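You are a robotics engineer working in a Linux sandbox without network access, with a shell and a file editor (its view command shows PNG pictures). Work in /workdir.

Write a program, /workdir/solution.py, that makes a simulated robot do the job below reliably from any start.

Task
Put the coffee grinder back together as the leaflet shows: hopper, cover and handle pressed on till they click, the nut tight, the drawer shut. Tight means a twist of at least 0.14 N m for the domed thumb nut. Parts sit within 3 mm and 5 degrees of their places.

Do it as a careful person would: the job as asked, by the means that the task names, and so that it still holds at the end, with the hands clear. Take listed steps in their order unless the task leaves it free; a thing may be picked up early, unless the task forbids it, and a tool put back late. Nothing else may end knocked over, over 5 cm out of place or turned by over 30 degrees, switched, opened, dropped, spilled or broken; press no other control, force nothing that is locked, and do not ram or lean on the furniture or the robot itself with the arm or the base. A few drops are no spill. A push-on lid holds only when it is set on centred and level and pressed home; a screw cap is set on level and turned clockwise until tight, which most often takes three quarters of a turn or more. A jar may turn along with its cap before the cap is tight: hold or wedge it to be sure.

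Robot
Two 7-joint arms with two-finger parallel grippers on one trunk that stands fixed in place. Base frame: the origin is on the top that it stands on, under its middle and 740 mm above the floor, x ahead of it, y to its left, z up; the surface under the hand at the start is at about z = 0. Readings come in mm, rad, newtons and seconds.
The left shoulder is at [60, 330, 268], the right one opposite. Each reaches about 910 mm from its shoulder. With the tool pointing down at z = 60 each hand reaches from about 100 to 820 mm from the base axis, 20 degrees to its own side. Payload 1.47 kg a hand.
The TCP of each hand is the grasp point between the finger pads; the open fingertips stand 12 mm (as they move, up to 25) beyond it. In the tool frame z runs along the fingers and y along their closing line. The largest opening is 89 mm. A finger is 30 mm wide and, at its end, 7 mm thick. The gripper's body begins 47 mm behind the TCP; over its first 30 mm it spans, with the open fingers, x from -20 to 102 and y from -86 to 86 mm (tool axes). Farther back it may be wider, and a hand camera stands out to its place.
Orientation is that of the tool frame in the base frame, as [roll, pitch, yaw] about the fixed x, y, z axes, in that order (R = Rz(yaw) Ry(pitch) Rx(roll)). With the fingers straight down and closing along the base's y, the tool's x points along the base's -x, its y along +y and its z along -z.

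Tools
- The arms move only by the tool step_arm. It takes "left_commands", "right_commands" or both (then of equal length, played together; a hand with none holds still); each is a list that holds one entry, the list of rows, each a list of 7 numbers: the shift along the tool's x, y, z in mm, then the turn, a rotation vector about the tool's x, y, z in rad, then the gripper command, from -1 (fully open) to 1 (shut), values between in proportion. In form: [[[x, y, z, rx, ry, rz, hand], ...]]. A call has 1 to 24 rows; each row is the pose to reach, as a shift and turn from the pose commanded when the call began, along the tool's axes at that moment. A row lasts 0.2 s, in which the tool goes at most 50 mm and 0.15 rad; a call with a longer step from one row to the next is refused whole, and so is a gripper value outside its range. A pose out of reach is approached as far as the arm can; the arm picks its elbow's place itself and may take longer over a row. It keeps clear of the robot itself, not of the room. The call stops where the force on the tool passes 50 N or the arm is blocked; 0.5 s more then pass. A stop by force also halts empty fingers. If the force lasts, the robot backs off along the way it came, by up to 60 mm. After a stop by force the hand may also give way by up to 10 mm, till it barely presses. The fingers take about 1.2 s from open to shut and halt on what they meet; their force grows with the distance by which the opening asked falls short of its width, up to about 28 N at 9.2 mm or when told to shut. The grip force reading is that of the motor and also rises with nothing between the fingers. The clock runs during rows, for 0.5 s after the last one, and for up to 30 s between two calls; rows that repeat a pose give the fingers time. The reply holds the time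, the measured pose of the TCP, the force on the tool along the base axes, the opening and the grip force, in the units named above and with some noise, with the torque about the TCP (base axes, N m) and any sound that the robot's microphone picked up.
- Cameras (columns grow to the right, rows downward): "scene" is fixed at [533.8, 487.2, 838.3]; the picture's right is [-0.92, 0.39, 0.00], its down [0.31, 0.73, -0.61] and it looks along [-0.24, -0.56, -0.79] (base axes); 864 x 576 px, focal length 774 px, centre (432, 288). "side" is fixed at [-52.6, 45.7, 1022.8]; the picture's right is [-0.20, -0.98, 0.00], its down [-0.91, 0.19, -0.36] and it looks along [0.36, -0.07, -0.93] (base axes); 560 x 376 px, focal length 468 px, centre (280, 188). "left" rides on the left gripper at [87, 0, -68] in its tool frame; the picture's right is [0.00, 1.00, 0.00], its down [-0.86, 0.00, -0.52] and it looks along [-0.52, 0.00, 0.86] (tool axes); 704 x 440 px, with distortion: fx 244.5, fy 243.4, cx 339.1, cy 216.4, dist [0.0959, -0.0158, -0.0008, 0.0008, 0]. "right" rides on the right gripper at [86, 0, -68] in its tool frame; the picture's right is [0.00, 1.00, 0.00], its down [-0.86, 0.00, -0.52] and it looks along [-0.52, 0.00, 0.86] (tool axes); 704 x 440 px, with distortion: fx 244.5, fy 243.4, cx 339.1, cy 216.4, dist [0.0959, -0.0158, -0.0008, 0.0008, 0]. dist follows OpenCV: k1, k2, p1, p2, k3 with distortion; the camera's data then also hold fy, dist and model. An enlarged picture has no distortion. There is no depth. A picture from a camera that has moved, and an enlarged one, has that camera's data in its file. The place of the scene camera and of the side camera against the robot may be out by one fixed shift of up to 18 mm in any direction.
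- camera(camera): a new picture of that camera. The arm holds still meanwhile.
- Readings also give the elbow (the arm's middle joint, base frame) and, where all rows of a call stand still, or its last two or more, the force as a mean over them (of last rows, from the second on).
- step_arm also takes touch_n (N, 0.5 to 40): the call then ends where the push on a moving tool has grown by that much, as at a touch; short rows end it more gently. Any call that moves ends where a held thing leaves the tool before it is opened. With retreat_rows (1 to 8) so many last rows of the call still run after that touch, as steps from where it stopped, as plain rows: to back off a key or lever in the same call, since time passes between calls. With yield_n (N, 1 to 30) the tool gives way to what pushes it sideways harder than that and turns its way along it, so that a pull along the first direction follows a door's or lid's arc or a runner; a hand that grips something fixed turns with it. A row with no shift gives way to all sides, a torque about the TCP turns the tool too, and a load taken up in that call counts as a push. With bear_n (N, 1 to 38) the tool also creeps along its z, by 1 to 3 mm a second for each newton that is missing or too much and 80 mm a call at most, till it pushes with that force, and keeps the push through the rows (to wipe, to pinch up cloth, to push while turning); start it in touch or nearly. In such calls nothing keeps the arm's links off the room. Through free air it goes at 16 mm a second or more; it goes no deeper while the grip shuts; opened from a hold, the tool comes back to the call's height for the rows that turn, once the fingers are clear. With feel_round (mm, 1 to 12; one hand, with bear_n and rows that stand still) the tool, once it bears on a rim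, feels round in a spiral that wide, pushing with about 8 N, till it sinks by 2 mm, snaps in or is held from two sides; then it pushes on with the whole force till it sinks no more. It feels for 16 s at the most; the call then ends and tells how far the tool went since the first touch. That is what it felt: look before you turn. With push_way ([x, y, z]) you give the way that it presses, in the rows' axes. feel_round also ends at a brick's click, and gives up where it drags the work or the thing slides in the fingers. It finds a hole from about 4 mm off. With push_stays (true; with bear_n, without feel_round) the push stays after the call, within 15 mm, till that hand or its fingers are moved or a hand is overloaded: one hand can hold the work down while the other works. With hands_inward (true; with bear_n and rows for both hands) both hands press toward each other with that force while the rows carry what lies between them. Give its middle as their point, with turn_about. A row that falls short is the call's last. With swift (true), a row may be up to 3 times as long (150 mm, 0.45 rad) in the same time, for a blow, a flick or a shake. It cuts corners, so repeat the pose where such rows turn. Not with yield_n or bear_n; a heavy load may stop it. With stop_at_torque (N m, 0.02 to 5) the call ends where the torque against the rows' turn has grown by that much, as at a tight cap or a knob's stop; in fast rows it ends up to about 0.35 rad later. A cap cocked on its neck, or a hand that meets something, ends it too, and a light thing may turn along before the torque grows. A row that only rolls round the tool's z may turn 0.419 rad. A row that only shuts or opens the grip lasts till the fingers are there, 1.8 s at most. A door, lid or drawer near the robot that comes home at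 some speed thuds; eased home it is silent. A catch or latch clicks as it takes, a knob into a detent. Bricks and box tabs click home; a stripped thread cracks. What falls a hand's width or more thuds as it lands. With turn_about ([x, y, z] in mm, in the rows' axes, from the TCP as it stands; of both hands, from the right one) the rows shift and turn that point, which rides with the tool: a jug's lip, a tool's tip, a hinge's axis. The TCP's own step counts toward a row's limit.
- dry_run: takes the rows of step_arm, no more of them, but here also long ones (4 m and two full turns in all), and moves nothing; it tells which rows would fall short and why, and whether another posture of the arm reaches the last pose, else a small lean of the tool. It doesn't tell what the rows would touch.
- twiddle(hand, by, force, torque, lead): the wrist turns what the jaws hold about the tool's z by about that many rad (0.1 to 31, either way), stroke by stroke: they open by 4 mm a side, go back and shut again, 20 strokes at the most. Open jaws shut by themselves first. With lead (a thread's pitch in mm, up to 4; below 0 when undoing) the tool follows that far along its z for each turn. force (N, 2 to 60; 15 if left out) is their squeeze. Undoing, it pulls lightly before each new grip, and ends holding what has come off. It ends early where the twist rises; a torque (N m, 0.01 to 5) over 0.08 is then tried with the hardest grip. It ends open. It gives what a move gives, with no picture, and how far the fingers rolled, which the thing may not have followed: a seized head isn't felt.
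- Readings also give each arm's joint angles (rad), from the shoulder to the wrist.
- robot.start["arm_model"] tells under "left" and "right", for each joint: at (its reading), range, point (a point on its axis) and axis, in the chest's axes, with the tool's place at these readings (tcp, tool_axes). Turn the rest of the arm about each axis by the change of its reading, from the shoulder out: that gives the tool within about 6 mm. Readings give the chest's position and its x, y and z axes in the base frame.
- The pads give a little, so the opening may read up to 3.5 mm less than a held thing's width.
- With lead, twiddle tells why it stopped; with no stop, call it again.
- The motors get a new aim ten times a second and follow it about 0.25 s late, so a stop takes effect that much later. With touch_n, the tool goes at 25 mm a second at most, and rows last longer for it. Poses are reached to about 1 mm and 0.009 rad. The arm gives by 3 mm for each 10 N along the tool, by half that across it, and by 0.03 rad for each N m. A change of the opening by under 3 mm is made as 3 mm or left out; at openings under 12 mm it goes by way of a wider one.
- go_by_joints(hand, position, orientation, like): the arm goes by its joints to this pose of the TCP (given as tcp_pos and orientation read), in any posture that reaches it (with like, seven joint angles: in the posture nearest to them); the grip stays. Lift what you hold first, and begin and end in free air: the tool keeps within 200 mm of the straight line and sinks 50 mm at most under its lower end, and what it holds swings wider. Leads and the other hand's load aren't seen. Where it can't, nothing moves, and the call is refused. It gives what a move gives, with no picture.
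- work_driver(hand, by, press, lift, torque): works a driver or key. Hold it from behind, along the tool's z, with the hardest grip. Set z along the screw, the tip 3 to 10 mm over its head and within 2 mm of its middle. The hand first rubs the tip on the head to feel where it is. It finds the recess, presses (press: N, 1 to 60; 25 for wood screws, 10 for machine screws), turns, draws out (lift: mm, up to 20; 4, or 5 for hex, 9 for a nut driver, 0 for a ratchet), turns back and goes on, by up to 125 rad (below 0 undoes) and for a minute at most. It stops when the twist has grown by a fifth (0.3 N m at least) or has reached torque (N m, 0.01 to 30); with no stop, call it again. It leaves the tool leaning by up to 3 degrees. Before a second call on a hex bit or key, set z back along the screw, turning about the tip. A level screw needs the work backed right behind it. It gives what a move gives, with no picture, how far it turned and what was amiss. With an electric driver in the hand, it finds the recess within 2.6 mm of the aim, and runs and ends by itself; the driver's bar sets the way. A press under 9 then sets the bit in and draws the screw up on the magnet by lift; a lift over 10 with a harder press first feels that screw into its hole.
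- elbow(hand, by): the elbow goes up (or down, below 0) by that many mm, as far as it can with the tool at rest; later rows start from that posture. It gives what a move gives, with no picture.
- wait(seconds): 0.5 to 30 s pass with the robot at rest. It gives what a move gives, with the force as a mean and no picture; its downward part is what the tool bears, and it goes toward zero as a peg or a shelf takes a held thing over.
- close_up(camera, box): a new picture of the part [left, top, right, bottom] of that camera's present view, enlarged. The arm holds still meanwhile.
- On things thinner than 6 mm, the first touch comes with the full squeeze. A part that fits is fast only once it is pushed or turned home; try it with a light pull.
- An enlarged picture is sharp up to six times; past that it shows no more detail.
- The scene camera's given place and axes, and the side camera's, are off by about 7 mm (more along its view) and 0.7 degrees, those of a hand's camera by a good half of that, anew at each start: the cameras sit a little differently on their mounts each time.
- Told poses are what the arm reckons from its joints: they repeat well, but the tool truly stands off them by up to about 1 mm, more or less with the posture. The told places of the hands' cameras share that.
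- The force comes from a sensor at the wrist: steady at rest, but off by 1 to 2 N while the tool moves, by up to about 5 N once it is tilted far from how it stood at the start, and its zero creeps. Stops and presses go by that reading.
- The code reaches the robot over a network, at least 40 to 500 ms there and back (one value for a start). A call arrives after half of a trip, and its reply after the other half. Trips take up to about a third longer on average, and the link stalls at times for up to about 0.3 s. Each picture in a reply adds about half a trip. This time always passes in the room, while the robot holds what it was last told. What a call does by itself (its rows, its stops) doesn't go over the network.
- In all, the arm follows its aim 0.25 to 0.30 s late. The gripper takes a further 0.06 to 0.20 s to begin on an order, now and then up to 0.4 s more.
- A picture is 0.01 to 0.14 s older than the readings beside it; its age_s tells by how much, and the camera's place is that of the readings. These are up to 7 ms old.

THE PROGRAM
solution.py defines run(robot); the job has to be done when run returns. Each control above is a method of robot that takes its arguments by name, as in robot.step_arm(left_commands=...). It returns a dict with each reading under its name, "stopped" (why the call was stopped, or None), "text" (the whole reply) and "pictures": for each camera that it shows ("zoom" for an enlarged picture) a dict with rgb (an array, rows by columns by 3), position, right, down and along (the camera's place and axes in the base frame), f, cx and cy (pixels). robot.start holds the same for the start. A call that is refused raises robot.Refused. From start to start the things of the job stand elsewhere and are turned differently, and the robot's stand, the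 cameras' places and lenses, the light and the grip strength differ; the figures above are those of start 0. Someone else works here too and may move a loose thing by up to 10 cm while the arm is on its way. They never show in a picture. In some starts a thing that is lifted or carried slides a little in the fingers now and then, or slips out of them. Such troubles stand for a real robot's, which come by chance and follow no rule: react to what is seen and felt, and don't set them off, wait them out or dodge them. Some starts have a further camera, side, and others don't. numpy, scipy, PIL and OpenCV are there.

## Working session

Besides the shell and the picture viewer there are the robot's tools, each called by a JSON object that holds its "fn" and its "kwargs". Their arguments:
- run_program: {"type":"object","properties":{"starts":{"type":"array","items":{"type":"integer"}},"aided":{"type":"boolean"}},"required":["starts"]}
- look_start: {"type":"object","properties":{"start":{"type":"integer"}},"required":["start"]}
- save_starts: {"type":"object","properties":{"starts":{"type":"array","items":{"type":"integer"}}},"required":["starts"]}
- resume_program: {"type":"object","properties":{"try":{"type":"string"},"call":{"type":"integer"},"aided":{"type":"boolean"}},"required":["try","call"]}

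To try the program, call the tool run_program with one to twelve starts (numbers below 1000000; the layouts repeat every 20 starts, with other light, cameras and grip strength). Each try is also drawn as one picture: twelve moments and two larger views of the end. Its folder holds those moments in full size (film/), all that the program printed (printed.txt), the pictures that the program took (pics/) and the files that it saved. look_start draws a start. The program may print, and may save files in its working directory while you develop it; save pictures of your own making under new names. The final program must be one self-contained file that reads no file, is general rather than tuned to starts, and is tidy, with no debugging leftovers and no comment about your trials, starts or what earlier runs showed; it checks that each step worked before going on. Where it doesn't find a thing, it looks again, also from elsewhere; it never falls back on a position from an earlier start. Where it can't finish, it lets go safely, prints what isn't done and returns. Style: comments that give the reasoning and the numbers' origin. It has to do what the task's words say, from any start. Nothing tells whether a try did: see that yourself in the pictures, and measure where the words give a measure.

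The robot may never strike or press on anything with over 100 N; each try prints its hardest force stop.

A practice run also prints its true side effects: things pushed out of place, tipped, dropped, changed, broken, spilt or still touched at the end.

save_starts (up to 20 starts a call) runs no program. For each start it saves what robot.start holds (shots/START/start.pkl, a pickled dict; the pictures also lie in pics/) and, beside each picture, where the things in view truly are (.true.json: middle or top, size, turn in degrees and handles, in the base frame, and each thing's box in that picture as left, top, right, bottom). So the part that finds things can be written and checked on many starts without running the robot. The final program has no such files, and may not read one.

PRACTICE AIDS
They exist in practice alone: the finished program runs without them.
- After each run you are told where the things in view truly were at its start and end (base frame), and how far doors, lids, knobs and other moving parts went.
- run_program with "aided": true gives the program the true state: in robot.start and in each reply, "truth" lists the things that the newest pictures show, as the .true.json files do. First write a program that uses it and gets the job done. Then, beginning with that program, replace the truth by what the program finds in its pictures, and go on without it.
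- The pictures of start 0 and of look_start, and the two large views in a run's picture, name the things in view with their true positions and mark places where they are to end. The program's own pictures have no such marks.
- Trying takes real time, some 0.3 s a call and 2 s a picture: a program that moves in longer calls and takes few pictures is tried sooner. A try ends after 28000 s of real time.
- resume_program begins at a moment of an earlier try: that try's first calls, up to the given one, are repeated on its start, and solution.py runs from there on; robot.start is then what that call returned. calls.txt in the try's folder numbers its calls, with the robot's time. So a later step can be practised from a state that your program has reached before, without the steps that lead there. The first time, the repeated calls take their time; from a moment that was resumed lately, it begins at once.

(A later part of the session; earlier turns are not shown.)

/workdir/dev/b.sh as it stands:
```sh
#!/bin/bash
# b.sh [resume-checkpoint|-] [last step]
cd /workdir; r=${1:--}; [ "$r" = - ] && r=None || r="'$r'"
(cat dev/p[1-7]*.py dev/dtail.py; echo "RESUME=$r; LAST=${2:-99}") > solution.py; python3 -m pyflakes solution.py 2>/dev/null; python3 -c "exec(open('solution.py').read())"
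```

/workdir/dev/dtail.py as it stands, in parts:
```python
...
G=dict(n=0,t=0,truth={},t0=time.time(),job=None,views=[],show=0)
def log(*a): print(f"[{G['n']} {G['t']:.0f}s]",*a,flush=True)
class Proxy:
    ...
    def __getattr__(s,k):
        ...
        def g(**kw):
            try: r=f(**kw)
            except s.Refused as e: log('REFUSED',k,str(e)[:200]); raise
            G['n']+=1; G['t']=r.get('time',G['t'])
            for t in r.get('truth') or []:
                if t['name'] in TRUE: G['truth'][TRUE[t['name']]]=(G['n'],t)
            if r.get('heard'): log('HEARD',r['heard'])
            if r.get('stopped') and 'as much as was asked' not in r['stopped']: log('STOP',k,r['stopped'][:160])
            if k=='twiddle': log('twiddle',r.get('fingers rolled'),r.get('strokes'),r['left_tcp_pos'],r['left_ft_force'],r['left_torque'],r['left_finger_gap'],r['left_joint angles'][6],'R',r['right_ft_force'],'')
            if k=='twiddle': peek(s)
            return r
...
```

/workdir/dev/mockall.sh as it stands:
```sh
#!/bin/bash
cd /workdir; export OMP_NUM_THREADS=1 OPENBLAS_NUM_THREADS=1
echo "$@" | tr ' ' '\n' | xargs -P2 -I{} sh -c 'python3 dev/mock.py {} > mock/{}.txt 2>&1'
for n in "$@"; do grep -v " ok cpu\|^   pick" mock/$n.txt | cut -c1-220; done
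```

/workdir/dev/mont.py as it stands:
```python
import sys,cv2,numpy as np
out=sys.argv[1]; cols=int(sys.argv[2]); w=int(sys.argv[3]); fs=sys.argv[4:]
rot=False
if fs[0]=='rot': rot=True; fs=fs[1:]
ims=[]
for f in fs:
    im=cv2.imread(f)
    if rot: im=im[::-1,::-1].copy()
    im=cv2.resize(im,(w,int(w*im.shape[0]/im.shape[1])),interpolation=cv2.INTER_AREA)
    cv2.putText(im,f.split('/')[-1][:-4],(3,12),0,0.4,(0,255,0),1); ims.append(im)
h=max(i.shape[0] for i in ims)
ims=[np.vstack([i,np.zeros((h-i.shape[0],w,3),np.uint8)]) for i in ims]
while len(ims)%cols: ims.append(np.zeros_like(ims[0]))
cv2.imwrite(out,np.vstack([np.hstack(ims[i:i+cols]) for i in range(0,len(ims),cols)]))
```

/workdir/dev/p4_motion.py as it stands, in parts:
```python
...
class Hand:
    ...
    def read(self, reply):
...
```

```bash
cd /workdir; cat dev/p2_parts.py dev/p5_parts.py dev/p4b_search.py
```

```text
# ----------------------------------------------------------------------------
# The grinder's parts, measured in enlarged pictures. Each has its origin in
# the middle of its underside, z up as it is built in.
# ----------------------------------------------------------------------------

# The drawer's opening faces -x.
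HOUSING = Shape([Box((-61.6, 61.6), (-61.6, 61.6), (0, 9.4)), Box((-59, 59), (-59, 59), (85.1, 95)),
                 Box((-52, 52), (36.6, 52), (9.4, 85.1)), Box((-52, 52), (-52, -36.6), (9.4, 85.1)),
                 Box((-52, 52), (-36.6, 36.6), (45, 85.1)), Box((44, 52), (-36.6, 36.6), (9.4, 45))],
                step=4, marks=[ring_mark(21.2, 95)])
# It slides in along +x; the origin lies under the back of its front panel.
DRAWER = Shape([Box((0, 93), (-34.5, 34.5), (0.4, 4.6)), Box((88.7, 93), (-34.5, 34.5), (0.4, 34.7)),
                Box((0, 93), (30.8, 34.5), (0.4, 34.7)), Box((0, 93), (-34.5, -30.8), (0.4, 34.7)),
                Box((-5.7, 0), (-39.4, 39.4), (0, 38.4)),
                Lathe([(0, 0), (5, 0), (7.9, 11), (7.9, 14), (5, 17.7), (0, 17.7)],
                      shift(-5.7, 0, 18.5) @ turn(-math.pi / 2 * Y))],
               step=3, marks=[[(0, 30.8, 4.6), (88.7, 30.8, 4.6), (88.7, -30.8, 4.6), (0, -30.8, 4.6)]])
RING = Shape([Lathe([(14.7, 0), (19.4, 0), (20.5, 2), (20.5, 22), (26.1, 22), (26.1, 32), (18.6, 32),
                     (14.7, 27.6)])])
SPINDLE = Shape([Lathe([(0, 0), (2.5, 0), (2.5, 8), (8, 8), (13.5, 20), (6, 50), (3.95, 50), (3.95, 128.8),
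                        (0, 128.8)]),
                 Box((-2.75, 2.75), (-2.75, 2.75), (128.8, 141)),
                 Lathe([(0, 141), (2.45, 141), (2.45, 151), (1.6, 152.3), (0, 152.3)])], step=1.5)
HOPPER = Shape([Lathe([(28, 0), (30.7, 0), (30.7, 9.5), (39.9, 20.5), (45.4, 33.2), (46.1, 34), (46.1, 43.1),
                       (43, 43.1), (43, 35), (37.2, 21.7), (28, 10.6)])], step=3)
COVER = Shape([Lathe([(4.5, 0), (42.3, 0), (42.3, 5.3), (46.3, 5.3), (41.8, 12), (29.8, 19.5), (13.3, 23.9),
                      (12.1, 37), (4.5, 37)])], step=2.5)
COLLAR = Shape([Lathe([(4.5, 0), (14.85, 0), (14.85, 8.2), (4.5, 8.2)])], step=1.2)
WASHER = Shape([Lathe([(4.8, 0), (11.05, 0), (11.05, 4), (4.8, 4)])], step=1.2)
# The origin lies under the square hole; the arm runs along +x to the handle's pin.
CRANK_PIN = 76.3
CRANK = Shape([Box((-10.1, 10.1), (-10.1, 10.1), (0, 14.2)), Box((10.1, 84.3), (-6, 6), (0, 7)),
               Lathe([(0, 7), (2.9, 7), (2.9, 22.5), (1.9, 24), (0, 24)], shift(CRANK_PIN, 0, 0))],
              step=1.5, marks=[square_mark(3.13, 14.2), square_mark(3.13, 0)])
NUT = Shape([Lathe([(2.6, 0), (10.8, 0), (10.8, 11.9), (7.9, 18.1), (0, 19), (0, 12), (2.6, 12)])], step=1.2)
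HANDLE = Shape([Lathe([(3, 0), (9, 0), (14, 19), (14.5, 25), (11, 32), (0, 34.3), (0, 17), (3, 17)])],
               step=1.5)

# What is fixed to the work board, from the housing's place: the battens round the housing, the
# spindle's holder, and the rests for the crank, the washer and the collar.
FIXTURES = Shape([Box((63.5 * s, 74 * s), (-45, 45), (0, 7)) for s in (1, -1)]
                 + [Box((-45, 45), (63.5 * s, 74 * s), (0, 7)) for s in (1, -1)]
                 + [Lathe([(14.7, 0), (19.5, 0), (19.5, 31), (14.7, 31)], shift(55, -125, 0))]
                 + [Box((-59, -35), (y - 4, y + 4), (0, 8)) for y in (-125, -195)]
                 + [Box((-10.5, 0.5), (-205, -185), (0, 8)), Box((47.5, 62.5), (-207, -183), (0, 6))], step=3)

# ----------------------------------------------------------------------------
# The gripper in its tool frame, from the data sheet and from side views
# ----------------------------------------------------------------------------

WIDEST = 89.0
PALM = [Box((-26, 26), (-52, 52), (-90, -47)), Box((-40, 38), (-53, 53), (-185, -90)),
        Box((-64, -38), (-19, 19), (-119, -78)),                # the box on its back
        Box((68, 104), (-14, 14), (-88, -48)), Box((30, 80), (-8, 8), (-124, -82))]  # camera, strut


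def tip_z(gap):
    """How far the fingertips stand beyond the TCP: they ride on links of 55 mm."""
    return math.sqrt(55 ** 2 - (gap / 2 - 8.6) ** 2) - 30


def fingers(gap):
    """Boxes round the two pads, then round their backs and links."""
    y, z = gap / 2, tip_z(gap)
    one = [(15, y, y + 6.5, z - 38, z), (9, y + 6, y + 13, z - 40, z - 7),
           (15, min(y + 2, 18), y + 17, -47, z - 35), (8, y + 10, y + 30, -70, z - 42),
           (8, y + 30, y + 52 - 10 * gap / WIDEST, -80, z - 55)]
    return [Box((-x, x), (s * y0, s * y1), (z0, z1)) for x, y0, y1, z0, z1 in one for s in (1, -1)]



# ============================================================================
# How the parts can be gripped, how they can lie, and where they belong
# ============================================================================

class Pinch:
    """Where the pads can close on a part: the middle of the contact, the closing line, the width
    there, and how far below the middle (above it, if negative) the pads may reach to suit its seat.
    Those with a cost of 5 or more are makeshifts, good enough only to move the part."""

    def __init__(self, point, closing, width, past, cost=0.0, leans=np.arange(-15, 16) * 0.2):
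        self.point, self.closing = np.array(point, float), np.array(closing, float)
        self.width, self.past, self.cost, self.leans = width, past, cost, leans

    def axes(self, lean):
        """The tool's orientation in the part's frame, leaning about the closing line."""
        T, along = np.eye(4), -Z if abs(self.closing[2]) < 0.5 else X
        T[:3, :3] = np.column_stack([np.cross(self.closing, along), self.closing, along])
        return T @ turn(lean * Y)


class Grip:
    """The tool's pose in a part's frame when it is shut on a pinch. The contact lies as far inside
    the pads (30 mm wide) as the pinch, the ground (height mm down), the part's own points
    and those of things nearby allow. These get a margin, as their places are less well known."""

    ACROSS, FROM_TIP = np.arange(-14, 14.5, 0.5)[:, None], np.arange(0.5, 13.1, 0.25)

    def __init__(self, pinch, lean, down, height, own, nearby):
        T = pinch.axes(lean)
        inside = np.minimum(self.FROM_TIP, (15 - np.abs(self.ACROSS)) / 1.5) - 0.01 * np.abs(self.ACROSS)
        for way, most in ((down, height - 0.7), (-Z * np.sign(pinch.past), abs(pinch.past))):
            x, y, z = way @ T[:3, :3]
            if z > 0.3:
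                corner = 15 * abs(x) + abs(y) * (pinch.width / 2 + 7)
                inside = inside * (corner - self.ACROSS * x + self.FROM_TIP * z <= most)
        for points, margin in ((own, 0), (nearby, 2.5)):
            x, y, z = ((points - pinch.point) @ T[:3, :3]).T
            swept = (np.abs(np.abs(y) - pinch.width / 2 - 7) < 5 + margin) & (np.abs(x) < 34) & (z < 15)
            depth = np.where(np.abs(x[swept] + self.ACROSS) < 16 + margin, z[swept], 20)
            inside = inside * (self.FROM_TIP <= depth.min(1, keepdims=True, initial=20) - 1)
        i, j = np.unravel_index(inside.argmax(), inside.shape)
        self.pose = shift(pinch.point) @ T @ shift(-self.ACROSS[i, 0], 0, self.FROM_TIP[j] - tip_z(pinch.width))
        self.width, self.gap, self.makeshift = pinch.width, min(pinch.width + 16, WIDEST), pinch.cost >= 5
        self.lean = math.acos(np.clip(-T[2, 2], -1, 1))
        slant = math.acos(np.clip(down @ T[:3, 2], -1, 1))
        self.cost = pinch.cost + 2 * slant + 2 * self.lean + 2 / max(inside[i, j], 1e-6)


def round_pinches(height, width, past, cost=0.0):
    return [Pinch(height * Z, way, width, past, cost) for way in circle(24) @ turn(math.pi / 24 * Z)[:3, :3]]


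def flat_pinches(point, way, width, past, cost=0.0):
    return [Pinch(point, s * way, width, past, cost) for s in (1, -1)]


def tipped(*degrees):
    return [(math.sin(math.radians(d)), 0, -math.cos(math.radians(d))) for d in degrees]


class Part:
    """rests: the directions in its own frame that can point down as it lies (from its outline and
    centre of mass), the handiest first. home: its place from the housing, as the leaflet shows."""

    def __init__(self, shape, pinches, rests, home, round=True):
        self.shape, self.pinches, self.home, self.round = shape, pinches, home, round
        self.rests = [np.array(down) / norm(down) for down in rests]

    def stance(self, rest, grip):
        """Its pose on this rest, over the origin, or None if the grip can't set it down like that."""
        side = np.cross(Z, grip.pose[:3, 1])
        downs = [rest[2] * Z + s * rest[0] * side for s in (1, -1)] if self.round else [rest]
        down = max(downs, key=lambda d: d @ grip.pose[:3, 2])
        if down @ grip.pose[:3, 2] < 0.5:
            return None
        T = turn(swing(down, -Z)) @ shift(-self.shape.middle)
        T = shift(-apply(T, self.shape.cloud)[:, 2].min() * Z) @ T
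        return T if hand_points(T @ grip.pose, grip.width)[:, 2].min() > 0.3 else None


CRANK_WAY = turn(-math.pi / 2 * Z)  # the leaflet shows the crank on the drawer's right
SPINDLE_TIP = 152.3

# In the order of size, in which they are searched for.
PARTS = {
    # The hopper is too wide for the jaws; a pad's corner fits the inside of its rim.
    "hopper": Part(HOPPER, [Pinch(44.5 * way + 39 * Z, s * way, 3.1, 4.4, 0, (0.5, -0.5, 0.8, -0.8))
                            for way in circle(24) for s in (1, -1)] + round_pinches(4.75, 61.4, -4, 4),
                   tipped(0, 65, 180), shift(0, 0, 95)),
    "cover": Part(COVER, round_pinches(31, 25, 5) + round_pinches(2.6, 84.6, -2, 6),
                  tipped(0, 140, 180), shift(0, 0, 131)),
    # Where there is no room to span the drawer, it is first moved by one of its walls.
    "drawer": Part(DRAWER, flat_pinches((20, 0, 22), Y, 69, 13) + flat_pinches((40, 0, 22), Y, 69, 13, 2)
                   + flat_pinches((20, 0, 17.5), Z, 35, 50, 5) + flat_pinches((90.85, 0, 24), X, 4.3, 13, 5)
                   + flat_pinches((40, 32.65, 24), Y, 3.7, 13, 5) + flat_pinches((40, -32.65, 24), Y, 3.7, 13, 5),
                   [-Z, X, (0.06, 1, 0), (0.06, -1, 0), (0.03, 0, 1)], shift(-52, 0, 10), round=False),
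    "spindle": Part(SPINDLE, round_pinches(116, 7.9, 12) + round_pinches(70, 7.9, 12, 3),
                    tipped(94), shift(0, 0, 53) @ CRANK_WAY),
    "ring": Part(RING, round_pinches(27, 52.2, 2.5) + round_pinches(27, 52.2, 15, 3),
                 tipped(0, 74, 180), shift(0, 0, 73)),
    # Pinched along its length, at an upper corner of its hub, a crank on its side can be stood up.
    "crank": Part(CRANK, flat_pinches((0, 0, 7), Y, 20.2, 5) + flat_pinches((30, 0, 3.5), Y, 12, 2.8, 1.5)
                  + flat_pinches((0, 0, 11.5), X, 20.2, 11, 3) + flat_pinches((CRANK_PIN, 0, 18), X, 5.8, 50, 7)
                  + flat_pinches((0, 6.8, 11), X, 20.2, 10.3, 5) + flat_pinches((0, -6.8, 11), X, 20.2, 10.3, 5)
                  + flat_pinches((0, 0, 7.1), Z, 14.2, 50, 5) + flat_pinches((30, 0, 3.5), Z, 7, 50, 5),
                  [-Z, (0.06, 1, 0), (0.06, -1, 0), (-0.12, 0, 1)], shift(0, 0, 180.2) @ CRANK_WAY, round=False),
    "collar": Part(COLLAR, round_pinches(4.1, 29.7, 3.1), tipped(0, 90), shift(0, 0, 168)),
    "handle": Part(HANDLE, round_pinches(23, 29, 10), tipped(0, 76, 116, 168),
                   CRANK_WAY @ shift(CRANK_PIN, 0, 187.2)),
    "washer": Part(WASHER, round_pinches(2, 22.1, 1.3), tipped(0), shift(0, 0, 176.2)),
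    "nut": Part(NUT, round_pinches(6, 21.6, 4), tipped(0, 90, 115, 174), shift(0, 0, 194.4)),
}

# ============================================================================
# Searching the bench for a part
# ============================================================================

class Survey:
    """Wide views of a patch of the bench, prepared for trying a shape at every place in it."""

    GRID, TILE, POINTS, BINS = 4.0, 20, 64, 8
    outlines = {}

    def __init__(self, views, low, high):
        self.views = views
        xs, ys = (np.arange(a, b, self.GRID) for a, b in zip(low, high))
        self.xy = np.stack(np.meshgrid(xs, ys, indexing="ij"), -1).reshape(-1, 2)
        cells = np.stack(np.meshgrid(np.arange(len(xs)), np.arange(len(ys)), indexing="ij"), -1) // self.TILE
        tile = (cells @ [1000, 1]).ravel()
        self.tiles = [np.flatnonzero(tile == t) for t in np.unique(tile)]
        self.maps = [self.edge_maps(view) for view in views]

    def edge_maps(self, view):
        """For each direction, how much clearer than round about an edge runs within 2.5 mm."""
        level = int(np.clip(math.log2(view.scale / 1.1), 0, 3))
        gx, gy = view.slope(level)
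        scale = view.scale / 2 ** level
        size = 2 * round(2.2 * scale) + 1
        maps = []
        for angle in np.arange(self.BINS) * math.pi / self.BINS:
            clear = clearness(gx, gy, math.cos(angle), math.sin(angle))[0]
            clear = cv2.dilate(clear, cv2.getStructuringElement(cv2.MORPH_ELLIPSE, (size, size)))
            clear = cv2.GaussianBlur(clear, (0, 0), scale) - cv2.blur(clear, (round(25 * scale),) * 2)
            clear[[0, -1]] = clear[:, [0, -1]] = 0
            maps.append(clear)
        return np.array(maps), level

    def outline(self, shape, way):
        """Some of the shape's edge points as seen from a direction; kept for each 10 degrees."""
        key = shape, tuple(np.round(6 * way / norm(way)))
        if key not in self.outlines:
            P, tangent = shape.edges(shape.middle + 330 * np.array(key[1]) / norm(key[1]))
            pick = np.linspace(0, len(P) - 1, self.POINTS).astype(int)
            self.outlines[key] = P[pick] - shape.middle, tangent[pick]
        return self.outlines[key]

    def scores(self, shape, R, middles, seen):
        """The match for the shape turned by R with its middle at each place; seen tells for each
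        view which places it shows."""
        total = np.zeros(len(middles))
        for view, (maps, level), shown in zip(self.views, self.maps, seen):
            if not shown.any():
                continue
            back, eye = inv(view.camera), view.camera[:3, 3]
            height, width = maps.shape[1:]
            lens = np.eye(3)
            lens[:2] = np.column_stack([np.diag(view.focal), view.centre + 0.5]) / 2 ** level
            for tile in self.tiles:
                tile = tile[shown[tile]]
                if not len(tile):
                    continue
                centre = middles[tile].mean(0)
                P, tangent = self.outline(shape, (eye - centre) @ R)
                P, tangent = P @ (lens @ back[:3, :3] @ R).T, tangent @ (lens @ back[:3, :3] @ R).T
                A = apply(back, middles[tile]) @ lens.T
                at = A.mean(0) + P
                along = tangent[:, :2] * at[:, 2:] - at[:, :2] * tangent[:, 2:]
                bins = np.round(np.arctan2(along[:, 0], -along[:, 1]) / math.pi * self.BINS).astype(np.int32)
                u, v, w = (a[:, None] + p for a, p in zip(A.T.astype(np.float32), P.T.astype(np.float32)))
                u, v = np.clip(u / w, 0, width - 1).astype(np.int32), np.clip(v / w, 0, height - 1).astype(np.int32)
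                total[tile] += maps.ravel().take((bins % self.BINS * height + v) * width + u).mean(1)
        # Where few views see a place, a good match may be luck.
        return total / (seen.sum(0) + 1.0)

    def candidates(self, shape, stances, others, count):
        """The best few poses that lie apart. A stance is an orientation, and the height of the
        shape's lowest point at each place (NaN where it can't stand like that)."""
        places = np.column_stack([self.xy, np.full(len(self.xy), BOARD_TOP + min(shape.middle[2], 25))])
        seen = np.array([view.shows(places, others) for view in self.views])
        for other, T in others:
            seen &= other.distance(apply(inv(T), places)) > 3
        found = []
        for R, lowest in stances:
            possible = ~np.isnan(lowest)
            rise = -((shape.cloud - shape.middle) @ R[2]).min()
            middles = np.column_stack([self.xy, np.nan_to_num(lowest) + rise])
            scores = self.scores(shape, R, middles, seen & possible)
            for _ in range(count):
                best = scores.argmax()
                T = shift(middles[best])
                T[:3, :3] = R
                found.append((scores[best], T @ shift(-shape.middle)))
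                scores[norm(self.xy - self.xy[best]) < 20] = 0
        kept = []
        for score, T in sorted(found, key=lambda f: -f[0]):
            if all(norm(apply(T, shape.middle) - apply(K, shape.middle)) > 14
                   or norm(rotvec(inv(K) @ T)) > 0.6 for _, K in kept):
                kept.append((score, T))
                if len(kept) == count:
                    break
        return kept

    def stances(self, room, part, thorough):
        """The ways in which a part may stand: on the ground, on the fixtures or astride the board's
        edge; if thorough, also tipped over or propped up by anything."""
        shape, beyond = part.shape, self.xy - room.bench[:2, 3]
        beyond = np.column_stack([beyond - room.BOARD.hi[:2], room.BOARD.lo[:2] - beyond])
        at_edge = (beyond.max(1) > -12) & (beyond.max(1) < 0.6 * shape.radius)
        ground = room.ground(self.xy)
        fixtures = cKDTree(apply(room.bench, FIXTURES.cloud)[:, :2]).query(self.xy)[0] < 0.5 * shape.radius + 3
        for down in part.rests if thorough else part.rests[:1]:
            turns = 1 if part.round and abs(down[2]) > 0.99 else int(np.clip(shape.radius, 16, 44))
            for yaw in np.arange(turns) * 2 * math.pi / turns:
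                R = (turn(yaw * Z) @ turn(swing(down, -Z)))[:3, :3]
                yield R, ground
                if shape.radius < 50:
                    yield R, np.where(fixtures, ground + 7.5, np.nan)
                if down[2] > -0.99:
                    continue
                for side, way in enumerate((X, Y, -X, -Y)):
                    for tilt in (0.2, 0.35) if part.round else (0.17,):
                        yield (turn(tilt * np.cross(Z, way))[:3, :3] @ R,
                               np.where(at_edge & (beyond.argmax(1) == side), ground.min(), np.nan))
                if thorough:
                    for tilt in 0.35 * circle(8) if part.round else (0.7 * X, -0.7 * X, 0.22 * Y, -0.22 * Y):
                        yield R @ turn(tilt)[:3, :3], ground
```

```bash
cd /workdir; dev/b.sh -; cat dev/mock.py dev/mocklib.py | head -150; time dev/mockall.sh 7 2 1 4
```

```text
"""planning test with a perfect robot: mock.py layout..."""
exec(open('/workdir/dev/dv.py').read())
import traceback
TRUE={'grounds drawer':'drawer','burr ring':'ring','burr spindle':'spindle','knurled collar':'collar','fibre washer':'washer','grinder crank':'crank','bean hopper':'hopper','hopper cover':'cover','domed thumb nut':'nut','crank handle':'handle','grinder housing':'housing'}
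CK={0:'034_start0',2:'038_start2',1:'040_start21',7:'040_start27',10:'040_start30',11:'040_start31',16:'040_start36'}
def truth(n):
    out={}
    for f in glob.glob(f'/workdir/shots/{n}/pics/*.true.json'):
        for t in json.load(open(f))['things']:
            if t['name'] in TRUE: out[TRUE[t['name']]]=t
    H=shift(*out['housing']['centre'][:2],10); P={'housing':H}
    for k,t in out.items():
        if k=='housing': continue
        sh=PARTS[k].shape; c=np.array(t['centre']); yaw=math.radians(t['yaw']+(90 if k=='drawer' else 0)); tl=math.radians(t.get('tilt',0))
        q=c[:2]-H[:2,3]; b=np.r_[q-Room.BOARD.hi[:2],Room.BOARD.lo[:2]-q]; way=(X,Y,-X,-Y)[b.argmax()]
        if k=='crank': tl=0
        P[k]=shift(c)@turn(tl*np.cross(Z,way))@turn(yaw*Z)@shift(-sh.middle)
        if tl==0:
            for g in (0,10,16,18):
                if abs(P[k][2,3]-g)<1.1: P[k][2,3]=g
    if n in CK:
        d=pickle.load(open('/workdir/runs/'+CK[n]+'/ck_0.pkl','rb'))
        for k in ('crank','ring','hopper','drawer','cover'):
            if k in d['things'] and (k not in out or out[k].get('tilt',0)>3): P[k]=d['things'][k][1]
    return P
class Robot:
    class Refused(Exception): pass
    def __init__(s,start):
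        s.start=start; s.n=0; s.width=0; s.heard=None; s.len=0
        s.ch={h:Chain(start,h) for h in('left','right')}; s.q={h:np.array(start[h+'_joint angles']) for h in s.ch}
        s.T={h:shift(start[h+'_tcp_pos']) for h in s.ch}; s.gap={h:88.7 for h in s.ch}
        for h in s.ch: s.T[h][:3,:3]=Rotation.from_euler('xyz',start[h+'_orientation']).as_matrix()
    def reply(s,stopped=None):
        r=dict(stopped=stopped,heard=s.heard); s.heard=None; s.n+=1
        for h in s.ch: r.update({h+'_tcp_pos':s.T[h][:3,3].copy(),h+'_orientation':Rotation.from_matrix(s.T[h][:3,:3]).as_euler('xyz'),h+'_joint angles':s.q[h].copy(),h+'_finger_gap':s.gap[h],h+'_ft_force':[0,0,0]})
        return r
    def step_arm(s,left_commands=None,right_commands=None,touch_n=None,yield_n=None):
        h='left' if left_commands else 'right'; rows=(left_commands or right_commands)[0]; T0=s.T[h]; bad=0
        for r in rows:
            s.T[h]=T0@shift(r[:3])@turn(r[3:6]); q=s.ch[h].solve(s.T[h],s.q[h])
            if q is None: bad+=1
            else: s.q[h]=q
        if bad: print('   rows beyond my IK limits',h,bad,len(rows),sys._getframe(3).f_code.co_name,sys._getframe(4).f_code.co_name,s.q[h])
        s.gap[h]=max((1-rows[-1][6])/2*WIDEST,s.width)
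        if yield_n and s.gap[h]<40: s.heard='snap'
        return s.reply('touch' if touch_n==1.5 else None)
    def go_by_joints(s,hand,position,orientation,like):
        s.len+=np.abs(np.array(like)-s.q[hand]).max()
        s.q[hand]=np.array(like); s.T[hand]=shift(position); s.T[hand][:3,:3]=Rotation.from_euler('xyz',orientation).as_matrix(); return s.reply()
    def wait(s,seconds): return s.reply()
    def twiddle(s,**k): return s.reply('torque asked for')
class M(Job):
    def locate(s,name):
        T=s.truth[name]; sh=PARTS[name].shape; s.note(name,T)
        v=s.hand.look_round(apply(T,sh.middle),sh.radius+22,165+sh.radius,3,0.5,s.room.others(name))
        if len(v)<3: print('   only',len(v),'views of',name)
    def pick(s,name,grip):
        print(f'   pick {name} {s.hand.side} lean {grip.lean:.2f} cost {grip.cost:.1f} gap {grip.gap:.0f} w {grip.width}'); s.robot.width=grip.width; super().pick(name,grip)
    def check_load(s): pass
    def calibrate(s): print('   calibrate',s.hand.side,len(s.hand.look_round(apply(s.pose('housing'),HOUSING.middle),90,240,6,steep=0.5)))
    def seen_in_hand(s,h): return Match(h,.4)
    def put_down(s,goal): s.goal=goal; print('   put down',desc(goal)); super().put_down(goal)
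    def feed(s,start,end,*a,**k):
        s.hand.line(start@inv(s.hand.load[1])); s.hand.line(end@inv(s.hand.load[1])); s.goal=end
    def release(s,built_in=False):
        s.truth[s.held[0]]=s.home('crank') if built_in and s.held[0]=='crank' else s.goal; s.robot.width=0; super().release(built_in)
    def see_spindle(s): super().see_spindle(); s.note('spindle',s.home('spindle'))
    def shut_drawer(s): s.truth['drawer']=s.home('drawer'); super().shut_drawer()
    def press(s,name,gap,tools,step,clicks):
        s.robot.heard=None; s.pressing=True; super().press(name,gap,tools,step,clicks); s.pressing=False
    def tighten(s): super().tighten(); s.truth['nut']=s.home('nut')
    def enter_drawer(s):
        try: super().enter_drawer()
        except Trouble as e: raise
fit=lambda shape,T,views,*a,**k: Match(T,0.4,100)
Hand.look=lambda s,p,h: 1
_line=Hand.line
def line(s,T,step=30.0,rest=1,touch=None):
    if rest==2: s.robot.heard='snap'
    if touch==1.5: T=shift(6*Z)@T
    return _line(s,T,step,rest,touch)
Hand.line=line
_rr=Hand.random_route
def rr(s,*a):
    t=time.process_time(); r=_rr(s,*a); print('   random route',s.side,r and len(r),f'{time.process_time()-t:.0f}s',sys._getframe(2).f_code.co_name); return r
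Hand.random_route=rr
for n in map(int,sys.argv[1:]):
    start=pickle.load(open(f'/workdir/shots/{n}/start.pkl','rb')); P=truth(n)
    print('=== layout',n,P['housing'][:2,3],'missing',set(PARTS)-set(P),'right',start['right_tcp_pos'],flush=True)
    job=M(Robot(start)); job.truth=P; job.set_bench(P['housing'])
    P['spindle']=job.room.bench@shift(55,-125,0)@CRANK_WAY
    for k in PARTS:
        if k not in P: P[k]=job.room.bench@shift(-20,200-30*len(P),0)
        job.note(k,P[k])
    if job.helper.T[1,3]>-480:
        if job.helper.T[2,3]<500: job.helper.line(shift(280,-280,560)@DOWN,40)
        job.helper.park()
    for name,step in job.steps()[1:]:
        t=time.process_time(); n0=job.robot.n
        try: step(); print(f' {name} ok cpu {time.process_time()-t:.0f} calls {job.robot.n-n0}',flush=True)
        except Exception as e:
            print(f' {name} FAILED {type(e).__name__} {e}',[f.name for f in traceback.extract_tb(e.__traceback__)][1:],flush=True)
            k={'burr ring':'ring'}.get(name,name); job.held=job.hand.load=None; job.robot.width=0; job.holding_crank=False
            if k in PARTS: P[k]=job.home(k); job.note(k,P[k])
            job.room.clicks={'hopper':1,'cover':2,'handle':3}.get(k,job.room.clicks)
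"""planning test with a perfect robot: mock.py layout..."""
exec(open('/workdir/dev/dv.py').read())
import traceback
TRUE={'grounds drawer':'drawer','burr ring':'ring','burr spindle':'spindle','knurled collar':'collar','fibre washer':'washer','grinder crank':'crank','bean hopper':'hopper','hopper cover':'cover','domed thumb nut':'nut','crank handle':'handle','grinder housing':'housing'}
CK={0:'034_start0',2:'038_start2',1:'040_start21',7:'040_start27',10:'040_start30',11:'040_start31',16:'040_start36'}
def truth(n):
    out={}
    for f in glob.glob(f'/workdir/shots/{n}/pics/*.true.json'):
        for t in json.load(open(f))['things']:
            if t['name'] in TRUE: out[TRUE[t['name']]]=t
    H=shift(*out['housing']['centre'][:2],10); P={'housing':H}
    for k,t in out.items():
        if k=='housing': continue
        sh=PARTS[k].shape; c=np.array(t['centre']); yaw=math.radians(t['yaw']+(90 if k=='drawer' else 0)); tl=math.radians(t.get('tilt',0))
        q=c[:2]-H[:2,3]; b=np.r_[q-Room.BOARD.hi[:2],Room.BOARD.lo[:2]-q]; way=(X,Y,-X,-Y)[b.argmax()]
        if k=='crank': tl=0
        P[k]=shift(c)@turn(tl*np.cross(Z,way))@turn(yaw*Z)@shift(-sh.middle)
        if tl==0:
            for g in (0,10,16,18):
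                if abs(P[k][2,3]-g)<1.1: P[k][2,3]=g
    if n in CK:
        d=pickle.load(open('/workdir/runs/'+CK[n]+'/ck_0.pkl','rb'))
        for k in ('crank','ring','hopper','drawer','cover'):
            if k in d['things'] and (k not in out or out[k].get('tilt',0)>3): P[k]=d['things'][k][1]
    return P
class Robot:
    class Refused(Exception): pass
    def __init__(s,start):
        s.start=start; s.n=0; s.width=0; s.heard=None; s.len=0
        s.ch={h:Chain(start,h) for h in('left','right')}; s.q={h:np.array(start[h+'_joint angles']) for h in s.ch}
        s.T={h:shift(start[h+'_tcp_pos']) for h in s.ch}; s.gap={h:88.7 for h in s.ch}
        for h in s.ch: s.T[h][:3,:3]=Rotation.from_euler('xyz',start[h+'_orientation']).as_matrix()
    def reply(s,stopped=None):
        r=dict(stopped=stopped,heard=s.heard); s.heard=None; s.n+=1
        for h in s.ch: r.update({h+'_tcp_pos':s.T[h][:3,3].copy(),h+'_orientation':Rotation.from_matrix(s.T[h][:3,:3]).as_euler('xyz'),h+'_joint angles':s.q[h].copy(),h+'_finger_gap':s.gap[h],h+'_ft_force':[0,0,0]})
        return r
    def step_arm(s,left_commands=None,right_commands=None,touch_n=None,yield_n=None):
        h='left' if left_commands else 'right'; rows=(left_commands or right_commands)[0]; T0=s.T[h]; bad=0
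        for r in rows:
            s.T[h]=T0@shift(r[:3])@turn(r[3:6]); q=s.ch[h].solve(s.T[h],s.q[h])
            if q is None: bad+=1
            else: s.q[h]=q
        if bad: print('   rows beyond my IK limits',h,bad,len(rows),sys._getframe(3).f_code.co_name,sys._getframe(4).f_code.co_name,s.q[h])
        s.gap[h]=max((1-rows[-1][6])/2*WIDEST,s.width)
        if yield_n and s.gap[h]<40: s.heard='snap'
=== layout 7 [420. -55.] missing set() right [314.8, -339.2, 334.0]
   rows beyond my IK limits right 7 7 line <module> [-1.15 -1.06  0.59  2.33  0.52  1.76  2.42]
   random route right 3 1s park
   put down [420. 105.  10.] yaw -120.00 tilt 0.00
   calibrate right 6
   put down [300.    64.96  10.  ] yaw -90.00 tilt 0.00
=== layout 2 [420. -55.] missing set() right [211.9, -581.1, 308.1]
   put down [400. 225.   0.] yaw -180.00 tilt 0.00
   put down [349.76  87.31  21.04] yaw 86.57 tilt 90.00
   put down [340.   87.9  10. ] yaw 90.00 tilt 0.00
   random route left 3 0s look_round
   random route left 4 1s go_over
   random route left 3 1s lower_in
   rows beyond my IK limits right 1 1 hold_crank fit_nut [ 0.73 -1.49 -0.72  2.25 -0.89  2.13 -3.06]
   rows beyond my IK limits right 2 2 hold_crank fit_nut [ 0.73 -1.49 -0.72  2.25 -0.89  2.13 -3.06]
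   random route right 8 11s hold_crank
=== layout 1 [ 370. -105.] missing set() right [320.7, -391.0, 357.2]
   rows beyond my IK limits right 6 7 line <module> [-0.43 -0.72  0.15  2.17  0.1   1.68  2.84]
   random route right 2 0s park
   put down [109.99 154.99   0.  ] yaw -120.00 tilt 0.00
   put down [ 199.86 -187.6    10.  ] yaw -30.00 tilt 0.00
   put down [250.02  14.97  10.  ] yaw -60.00 tilt 0.00
=== layout 4 [ 420. -155.] missing set() right [336.5, -317.6, 371.0]
   rows beyond my IK limits right 7 7 line <module> [ 0.88 -0.81 -0.48  2.19 -0.35  1.69 -2.66]
   random route right 3 0s park
   put down [281.45  17.13  10.  ] yaw -60.00 tilt 0.00
   random route left 3 2s go_over
real	4m27.475s
user	8m32.980s
sys	0m6.280s
```

```bash
cd /workdir; python3 - <<'E'
p='dev/dtail.py'; s=open(p).read()
s=s.replace("""            G['n']+=1; G['t']=r.get('time',G['t'])
""","""            G['n']+=1; G['t']=r.get('time',G['t']); G.setdefault('s0',G['t']); real=time.time()-G['t0']
            if real>5400 or (real>900 and real>3.5*(G['t']-G['s0'])): log('TOO SLOW',real); raise SystemExit
""")
open(p,'w').write(s)
E
dev/b.sh -; cat dev/sh.sh
```

```text
#!/bin/bash
# montage of the show_ pictures of a run: sh.sh run cols width [glob]
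cd /workdir; r=$(ls -d runs/$1* | head -1); rm -f v/a.png; python3 dev/mont.py v/a.png ${2:-3} ${3:-500} $r/show_${4:-}*.jpg
```

{"fn": "run_program", "kwargs": {"starts": [42,47], "aided": true}}

```text
start 42: the program ran to its end; ended at 2373 s after 1175 calls; force stops 0; side effects: none; picture: runs/042_start42/film.png
truly, at the start (base frame, mm): grounds drawer middle [233.0, -240.0, 29.0], turned -43.0 degrees; burr ring middle [261.0, -55.0, 26.0], turned -142.0 degrees; burr spindle middle [475.0, -180.0, 86.0], turned -90.0 degrees; knurled collar middle [475.0, -250.0, 20.0], turned -90.0 degrees; fibre washer middle [415.0, -250.0, 20.0], turned -90.0 degrees; grinder crank middle [435.0, -307.0, 9.0], turned -5.0 degrees; bean hopper middle [522.0, 196.0, 27.0], turned 158.0 degrees; hopper cover middle [343.0, 115.0, 29.0], turned -90.0 degrees; domed thumb nut middle [420.0, -180.0, 20.0], turned -90.0 degrees; crank handle middle [262.0, 36.0, 27.0], turned 101.0 degrees; grinder housing middle [420.0, -55.0, 58.0], turned -90.0 degrees; coffee grinder work board middle [365.0, -55.0, 21.0], turned -90.0 degrees; coffee grinder leaflet middle [633.0, -193.0, 133.0], turned -90.0 degrees; little blue t-shirt middle [486.0, 433.0, 35.0], its own corners (two of the hem, then the upper outer ends) [[411.0, 435.0, 2.0], [477.0, 440.0, 1.0], [539.0, 342.0, 1.0], [428.0, 515.0, 1.0]], the middle of its top edge [575.0, 410.0, 2.0], 21% lying open
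truly, at the end (base frame, mm): grounds drawer middle [404.0, -54.0, 39.0], turned -90.0 degrees; burr ring middle [421.0, -55.0, 99.0], turned -133.0 degrees; burr spindle middle [422.0, -55.0, 139.0], turned -101.0 degrees; knurled collar middle [422.0, -55.0, 182.0], turned -53.0 degrees; fibre washer middle [422.0, -56.0, 189.0], turned -76.0 degrees; grinder crank middle [425.0, -92.0, 202.0], turned -86.0 degrees; bean hopper middle [421.0, -55.0, 127.0], turned 177.0 degrees; hopper cover middle [421.0, -55.0, 160.0], turned -163.0 degrees; domed thumb nut middle [422.0, -56.0, 214.0], turned 57.0 degrees; crank handle middle [428.0, -131.0, 215.0], turned 101.0 degrees; grinder housing middle [421.0, -55.0, 58.0], turned -90.0 degrees; coffee grinder work board middle [365.0, -55.0, 21.0], turned -90.0 degrees
u 325
[1085 2210s] ===== handle
[1092 2221s]  fit look_closely handle 0.63 e184 [263.1  36.3  26.1] y-0.0 t0.4 moved [2.  1.2 3. ] 0.3deg TRUE [262.0, 36.0, 27.0] y101.0 t0
[1092 2221s]  fit levelled handle 0.60 e172 [263.3  36.3  27.2] y-0.0 t0.0 moved [ 0.2 -0.   0. ] 0.0deg TRUE [262.0, 36.0, 27.0] y101.0 t0
[1098 2234s]  fit look_closely crank 0.34 e183 [425.1 -92.1 202.2] y-86.4 t0.1 moved [2.4 0.5 0. ] 3.0deg TRUE [424.0, -92.0, 202.0] y-87.0 t1
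[1098 2234s] pick handle lean 0.00 cost 0.4 gap 45 w 29 [ 0.    0.   37.68]
[1104 2246s]  fit pick handle 0.67 e71 [264.1  36.1  27.2] y-0.0 t0.0 moved [ 0.8 -0.2  0. ] 0.0deg TRUE [262.0, 36.0, 27.0] y101.0 t0
[1116 2262s]  fit seen_in_hand handle 0.58 e42 [265.   37.3  27. ] y-0.1 t1.3 moved [ 1.4  0.9 -0.2] 1.4deg TRUE [263.0, 37.0, 27.0] y102.0 t1
[1117 2264s]  gap 27.9
[1121 2270s]  fit seen_in_hand handle 0.58 e41 [ 429.  -129.6  253.6] y0.0 t1.3 moved [-0.3 -0.   0.6] 0.4deg TRUE [427.0, -130.0, 254.0] y102.0 t1
[1121 2270s]  load [0. 0. 0.] y0.0 t0.0 27.9 TRUE [427.0, -130.0, 254.0] y102.0 t1
[1122 2272s]   force [ 427.3 -130.3  273.8] [ 0.   0.4 -0.8]
[1128 2285s]  fed handle [ 0.4 -0.2  1.7]
[1137 2301s]  fit look_closely handle 0.50 e135 [ 428.3 -130.9  215.4] y-0.1 t0.3 moved [ 0.4  0.7 -0.7] 0.4deg TRUE [427.0, -131.0, 216.0] y101.0 t1
[1153 2336s]   pinch 47 46.2 [ 418.6 -133.   212. ] [ 0.  0. -1.] [ 0.4  0.7 -1.7] 0.0
[1156 2342s]   pinch 41 42.8 [ 418.6 -133.   211.9] [-0.  0. -1.] [ 0.4  0.6 -2.3] 5.1
[1157 2344s] HEARD snap
[1159 2347s]   pinch 38 42.2 [ 418.5 -133.   211.7] [-0.  0. -1.] [ 0.4  0.6 -1.5] 8.3
[1169 2364s]  fit look_closely handle 0.65 e190 [ 428.5 -130.7  214.1] y-0.1 t0.7 moved [ 0.1  0.2 -1.3] 0.5deg TRUE [428.0, -131.0, 215.0] y101.0 t1
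[1170 2364s]   peek housing [421.0, -55.0, 58.0] y-90.0 t0 | hopper [421.0, -55.0, 127.0] y177.0 t0 | cover [421.0, -55.0, 160.0] y-163.0 t0 | spindle [422.0, -55.0, 139.0] y-101.0 t1 | crank [425.0, -92.0, 202.0] y-86.0 t1 | nut [422.0, -56.0, 214.0] y57.0 t1 | handle [428.0, -131.0, 215.0] y101.0 t1
[1171 2367s] CHECKPOINT 10 real 4019 cpu 347
[1171 2367s] ===== last check
[1172 2367s]   peek housing [421.0, -55.0, 58.0] y-90.0 t0 | hopper [421.0, -55.0, 127.0] y177.0 t0 | cover [421.0, -55.0, 160.0] y-163.0 t0 | spindle [422.0, -55.0, 139.0] y-101.0 t1 | crank [425.0, -92.0, 202.0] y-86.0 t1 | nut [422.0, -56.0, 214.0] y57.0 t1 | handle [428.0, -131.0, 215.0] y101.0 t1
[1175 2372s] CHECKPOINT 11 real 4027 cpu 348
[1175 2372s] FINISHED

start 47: the program crashed; ended at 1620 s after 932 calls; force stops 0; side effects: none; picture: runs/042_start47/film.png
truly, at the start (base frame, mm): grounds drawer middle [243.0, -288.0, 29.0], turned 134.0 degrees; burr ring middle [279.0, -48.0, 26.0], turned 119.0 degrees; burr spindle middle [475.0, -180.0, 86.0], turned -90.0 degrees; knurled collar middle [475.0, -250.0, 20.0], turned -90.0 degrees; fibre washer middle [439.0, -258.0, 12.0], turned -91.0 degrees; grinder crank middle [389.0, -271.0, 24.0], turned -112.0 degrees; bean hopper middle [516.0, 180.0, 27.0], turned -87.0 degrees; hopper cover middle [297.0, 112.0, 29.0], turned 81.0 degrees; domed thumb nut middle [502.0, -309.0, 10.0], turned -59.0 degrees; crank handle middle [248.0, 229.0, 17.0], turned -38.0 degrees; blue hand towel middle [208.0, -487.0, 585.0], its own corners [[335.0, -486.0, 433.0], [98.0, -479.0, 444.0], [73.0, -490.0, 456.0], [343.0, -497.0, 461.0]], 6% lying open; grinder housing middle [420.0, -55.0, 58.0], turned -90.0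 degrees; coffee grinder work board middle [365.0, -55.0, 21.0], turned -90.0 degrees; coffee grinder leaflet middle [630.0, -220.0, 133.0], turned -90.0 degrees
truly, at the end (base frame, mm): grounds drawer middle [404.0, -55.0, 39.0], turned -89.0 degrees; burr ring middle [421.0, -56.0, 99.0], turned -134.0 degrees; burr spindle middle [421.0, -56.0, 139.0], turned -89.0 degrees; knurled collar middle [421.0, -55.0, 182.0], turned -135.0 degrees; fibre washer middle [421.0, -55.0, 189.0], turned -121.0 degrees; grinder crank middle [421.0, -93.0, 201.0], turned -89.0 degrees; bean hopper middle [421.0, -56.0, 127.0], turned -55.0 degrees; hopper cover middle [421.0, -56.0, 160.0], turned 81.0 degrees; domed thumb nut middle [502.0, -309.0, 10.0], turned -59.0 degrees; crank handle middle [248.0, 229.0, 17.0], turned -38.0 degrees; coffee grinder leaflet middle [630.0, -220.0, 133.0], turned -90.0 degrees; grinder housing middle [421.0, -56.0, 58.0], turned -89.0 degrees; coffee grinder work board middle [365.0, -55.0, 21.0], turned -90.0 degrees
 (forearm on something outside); the commanded pose is now the measured one
While making safe: stopped in row 5 (right hand): the arm was blocked (forearm on something outside); the commanded pose is now the measured one
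[931 1620s] STOP go_by_joints stopped (right hand): the arm was blocked; the commanded pose is now the measured one
While making safe: stopped (right hand): the arm was blocked; the commanded pose is now the measured one
[932 1620s]   peek housing [421.0, -56.0, 58.0] y-89.0 t0 | hopper [421.0, -56.0, 127.0] y-55.0 t0 | cover [421.0, -56.0, 160.0] y81.0 t0 | spindle [421.0, -56.0, 139.0] y-89.0 t0 | crank [421.0, -93.0, 201.0] y-89.0 t5 | nut [502.0, -309.0, 10.0] y-59.0 t0 | handle [248.0, 229.0, 17.0] y-38.0 t0
[932 1620s]  fit look_closely nut 0.00 e-0 [ 502.5 -308.6    9.5] y0.0 t0.0 moved [0. 0. 0.] 0.0deg TRUE [502.0, -309.0, 10.0] y-59.0 t0
Traceback (most recent call last):
  File "solution.py", line 2187, in run
    if not job.attempt(step): log('NOT DONE',name); return
           ~~~~~~~~~~~^^^^^^
  File "solution.py", line 2059, in attempt
    step()
    ~~~~^^
  File "solution.py", line 1942, in fit_nut
    if self.still_loose("nut"):
       ~~~~~~~~~~~~~~~~^^^^^^^
  File "solution.py", line 1849, in still_loose
    self.locate(name)
    ~~~~~~~~~~~^^^^^^
  File "solution.py", line 1349, in locate
    if name in self.things and self.look_closely(name, self.pose(name)):
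                               ~~~~~~~~~~~~~~~~~^^^^^^^^^^^^^^^^^^^^^^^
  File "solution.py", line 1327, in look_closely
    for other in self.matches(Survey(views, middle[:2] - 36, middle[:2] + 36), name, True)[:2]:
                 ~~~~~~~~~~~~^^^^^^^^^^^^^^^^^^^^^^^^^^^^^^^^^^^^^^^^^^^^^^^^^^^^^^^^^^^^^
  File "solution.py", line 2151, in g
    r=f(self,*a,**k)
  File "solution.py", line 1283, in matches
    for _, T in survey.candidates(shape, stances, self.room.others(name, "fixtures"), 5):
                ~~~~~~~~~~~~~~~~~^^^^^^^^^^^^^^^^^^^^^^^^^^^^^^^^^^^^^^^^^^^^^^^^^^^^^^^
  File "solution.py", line 1062, in candidates
    seen &= other.distance(apply(inv(T), places)) > 3
TypeError: ufunc 'bitwise_and' not supported for the input types, and the inputs could not be safely coerced to any supported types according to the casting rule ''safe''
```

```bash
cd /workdir; grep -n "=====\|CHECKPOINT\|Trying\|STOP\|REFUSED\|While\|random\|HEARD\|twiddle\|put_down\|pick " runs/042_start42/printed.txt | grep -v " fit " | cut -c1-220
```

```text
1:[0 0s] ===== finding the grinder
3:[9 14s]  random route right 2
17:[66 140s] CHECKPOINT 0 real 210 cpu 45
18:[66 140s] ===== drawer
26:[79 162s] pick ring lean 0.00 cost 1.1 gap 68 w 52.2 [ 0.    0.   46.64]
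30:[96 198s] put_down [401.  225.3   0. ] y-30.0 t0.0
47:Trying again: there is no way to move the crank to a free place
66:[181 372s] pick crank lean 0.20 cost 8.3 gap 36 w 20.2 [ 0.   11.17 32.54]
68:Trying again: the fingers missed the crank
84:[232 473s] pick crank lean 0.60 cost 11.4 gap 36 w 20.2 [  0.   -18.53  29.91]
85:[234 479s]  random route left 5
87:Trying again: the fingers missed the crank
103:[283 580s] pick drawer lean 0.00 cost 0.9 gap 85 w 69 [20.    0.   30.52]
115:[350 708s] CHECKPOINT 1 real 945 cpu 134
116:[350 708s] ===== burr ring
119:[357 718s] pick ring lean 0.00 cost 1.4 gap 68 w 52.2 [ 0.    0.   46.64]
132:[409 808s] CHECKPOINT 2 real 1096 cpu 145
133:[409 808s] ===== spindle
136:[415 818s] pick spindle lean 0.00 cost 0.5 gap 24 w 7.9 [  0.    0.  130.8]
145:[455 896s] CHECKPOINT 3 real 1213 cpu 154
146:[455 896s] ===== hopper
151:[461 906s] pick hopper lean 0.50 cost 3.2 gap 19 w 3.1 [-44.02  -6.6   63.4 ]
166:[522 1027s] HEARD snap
170:[533 1043s] CHECKPOINT 4 real 1469 cpu 163
171:[533 1043s] ===== cover
177:[555 1078s] pick cover lean 0.00 cost 0.6 gap 41 w 25 [ 0.    0.   50.86]
198:[632 1219s] HEARD snap
202:[642 1236s] CHECKPOINT 5 real 1795 cpu 177
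203:[642 1236s] ===== collar
209:[664 1271s] pick collar lean 0.00 cost 1.3 gap 46 w 29.7 [ 0.    0.   25.74]
218:[700 1337s] CHECKPOINT 6 real 1945 cpu 185
219:[700 1337s] ===== washer
225:[724 1376s] pick washer lean 0.00 cost 2.5 gap 38 w 22.1 [  6.25 -10.83  25.7 ]
234:[762 1442s] CHECKPOINT 7 real 2101 cpu 193
235:[762 1442s] ===== crank
249:[846 1617s] pick crank lean 1.40 cost 9.9 gap 36 w 20.2 [  0.   -27.57  27.27]
253:[865 1652s] put_down [284.2 136.   21. ] y-33.4 t90.0
260:[882 1682s] pick crank lean 1.00 cost 11.4 gap 36 w 20.2 [  0.   -24.19  26.92]
264:[899 1712s] put_down [321.7  88.5  10. ] y90.0 t0.0
272:[916 1742s] pick crank lean 0.00 cost 0.8 gap 36 w 20.2 [ 0.    0.   26.98]
281:[955 1817s] CHECKPOINT 8 real 2719 cpu 295
282:[955 1817s] ===== nut
285:[965 1835s]  random route left 4
289:[983 1867s] pick nut lean 0.40 cost 3.2 gap 38 w 21.6 [-1.2   0.69 30.97]
290:[985 1876s]  random route left 5
294:[1004 1911s]  random route left 2
301:[1049 2052s] twiddle 20.944 7 [421.3, -54.8, 232.9] [-0.3, 0.2, -0.5] [-0.03, -0.04, 0.01] 32.6 -2.749 R [0.0, 0.4, 0.4] 
303:[1055 2118s] twiddle 15.708 6 [421.2, -55.6, 229.8] [-0.1, 0.3, -0.7] [-0.04, -0.02, 0.01] 32.6 -2.751 R [0.0, 0.4, 0.4] 
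305:[1059 2157s] STOP twiddle it turns too hard, or the strokes slip, at about 0.19 N m
306:[1059 2157s] twiddle 3.194 4 [422.1, -55.9, 230.0] [0.0, 0.5, -0.4] [-0.07, 0.0, 0.0] 33.7 -0.394 R [0.4, 0.2, 0.4] 
308:[1065 2175s] STOP twiddle the twist at the wrist rose to the torque asked for
309:[1065 2175s] twiddle 0.297 2 [422.1, -56.0, 229.9] [0.0, 0.4, -0.4] [-0.07, 0.0, 0.01] 32.6 -0.742 R [0.3, 0.4, 0.2] 
311:[1072 2185s]  random route right 4
314:[1085 2210s] CHECKPOINT 9 real 3757 cpu 325
315:[1085 2210s] ===== handle
319:[1098 2234s] pick handle lean 0.00 cost 0.4 gap 45 w 29 [ 0.    0.   37.68]
330:[1157 2344s] HEARD snap
334:[1171 2367s] CHECKPOINT 10 real 4019 cpu 347
335:[1171 2367s] ===== last check
337:[1175 2372s] CHECKPOINT 11 real 4027 cpu 348
```

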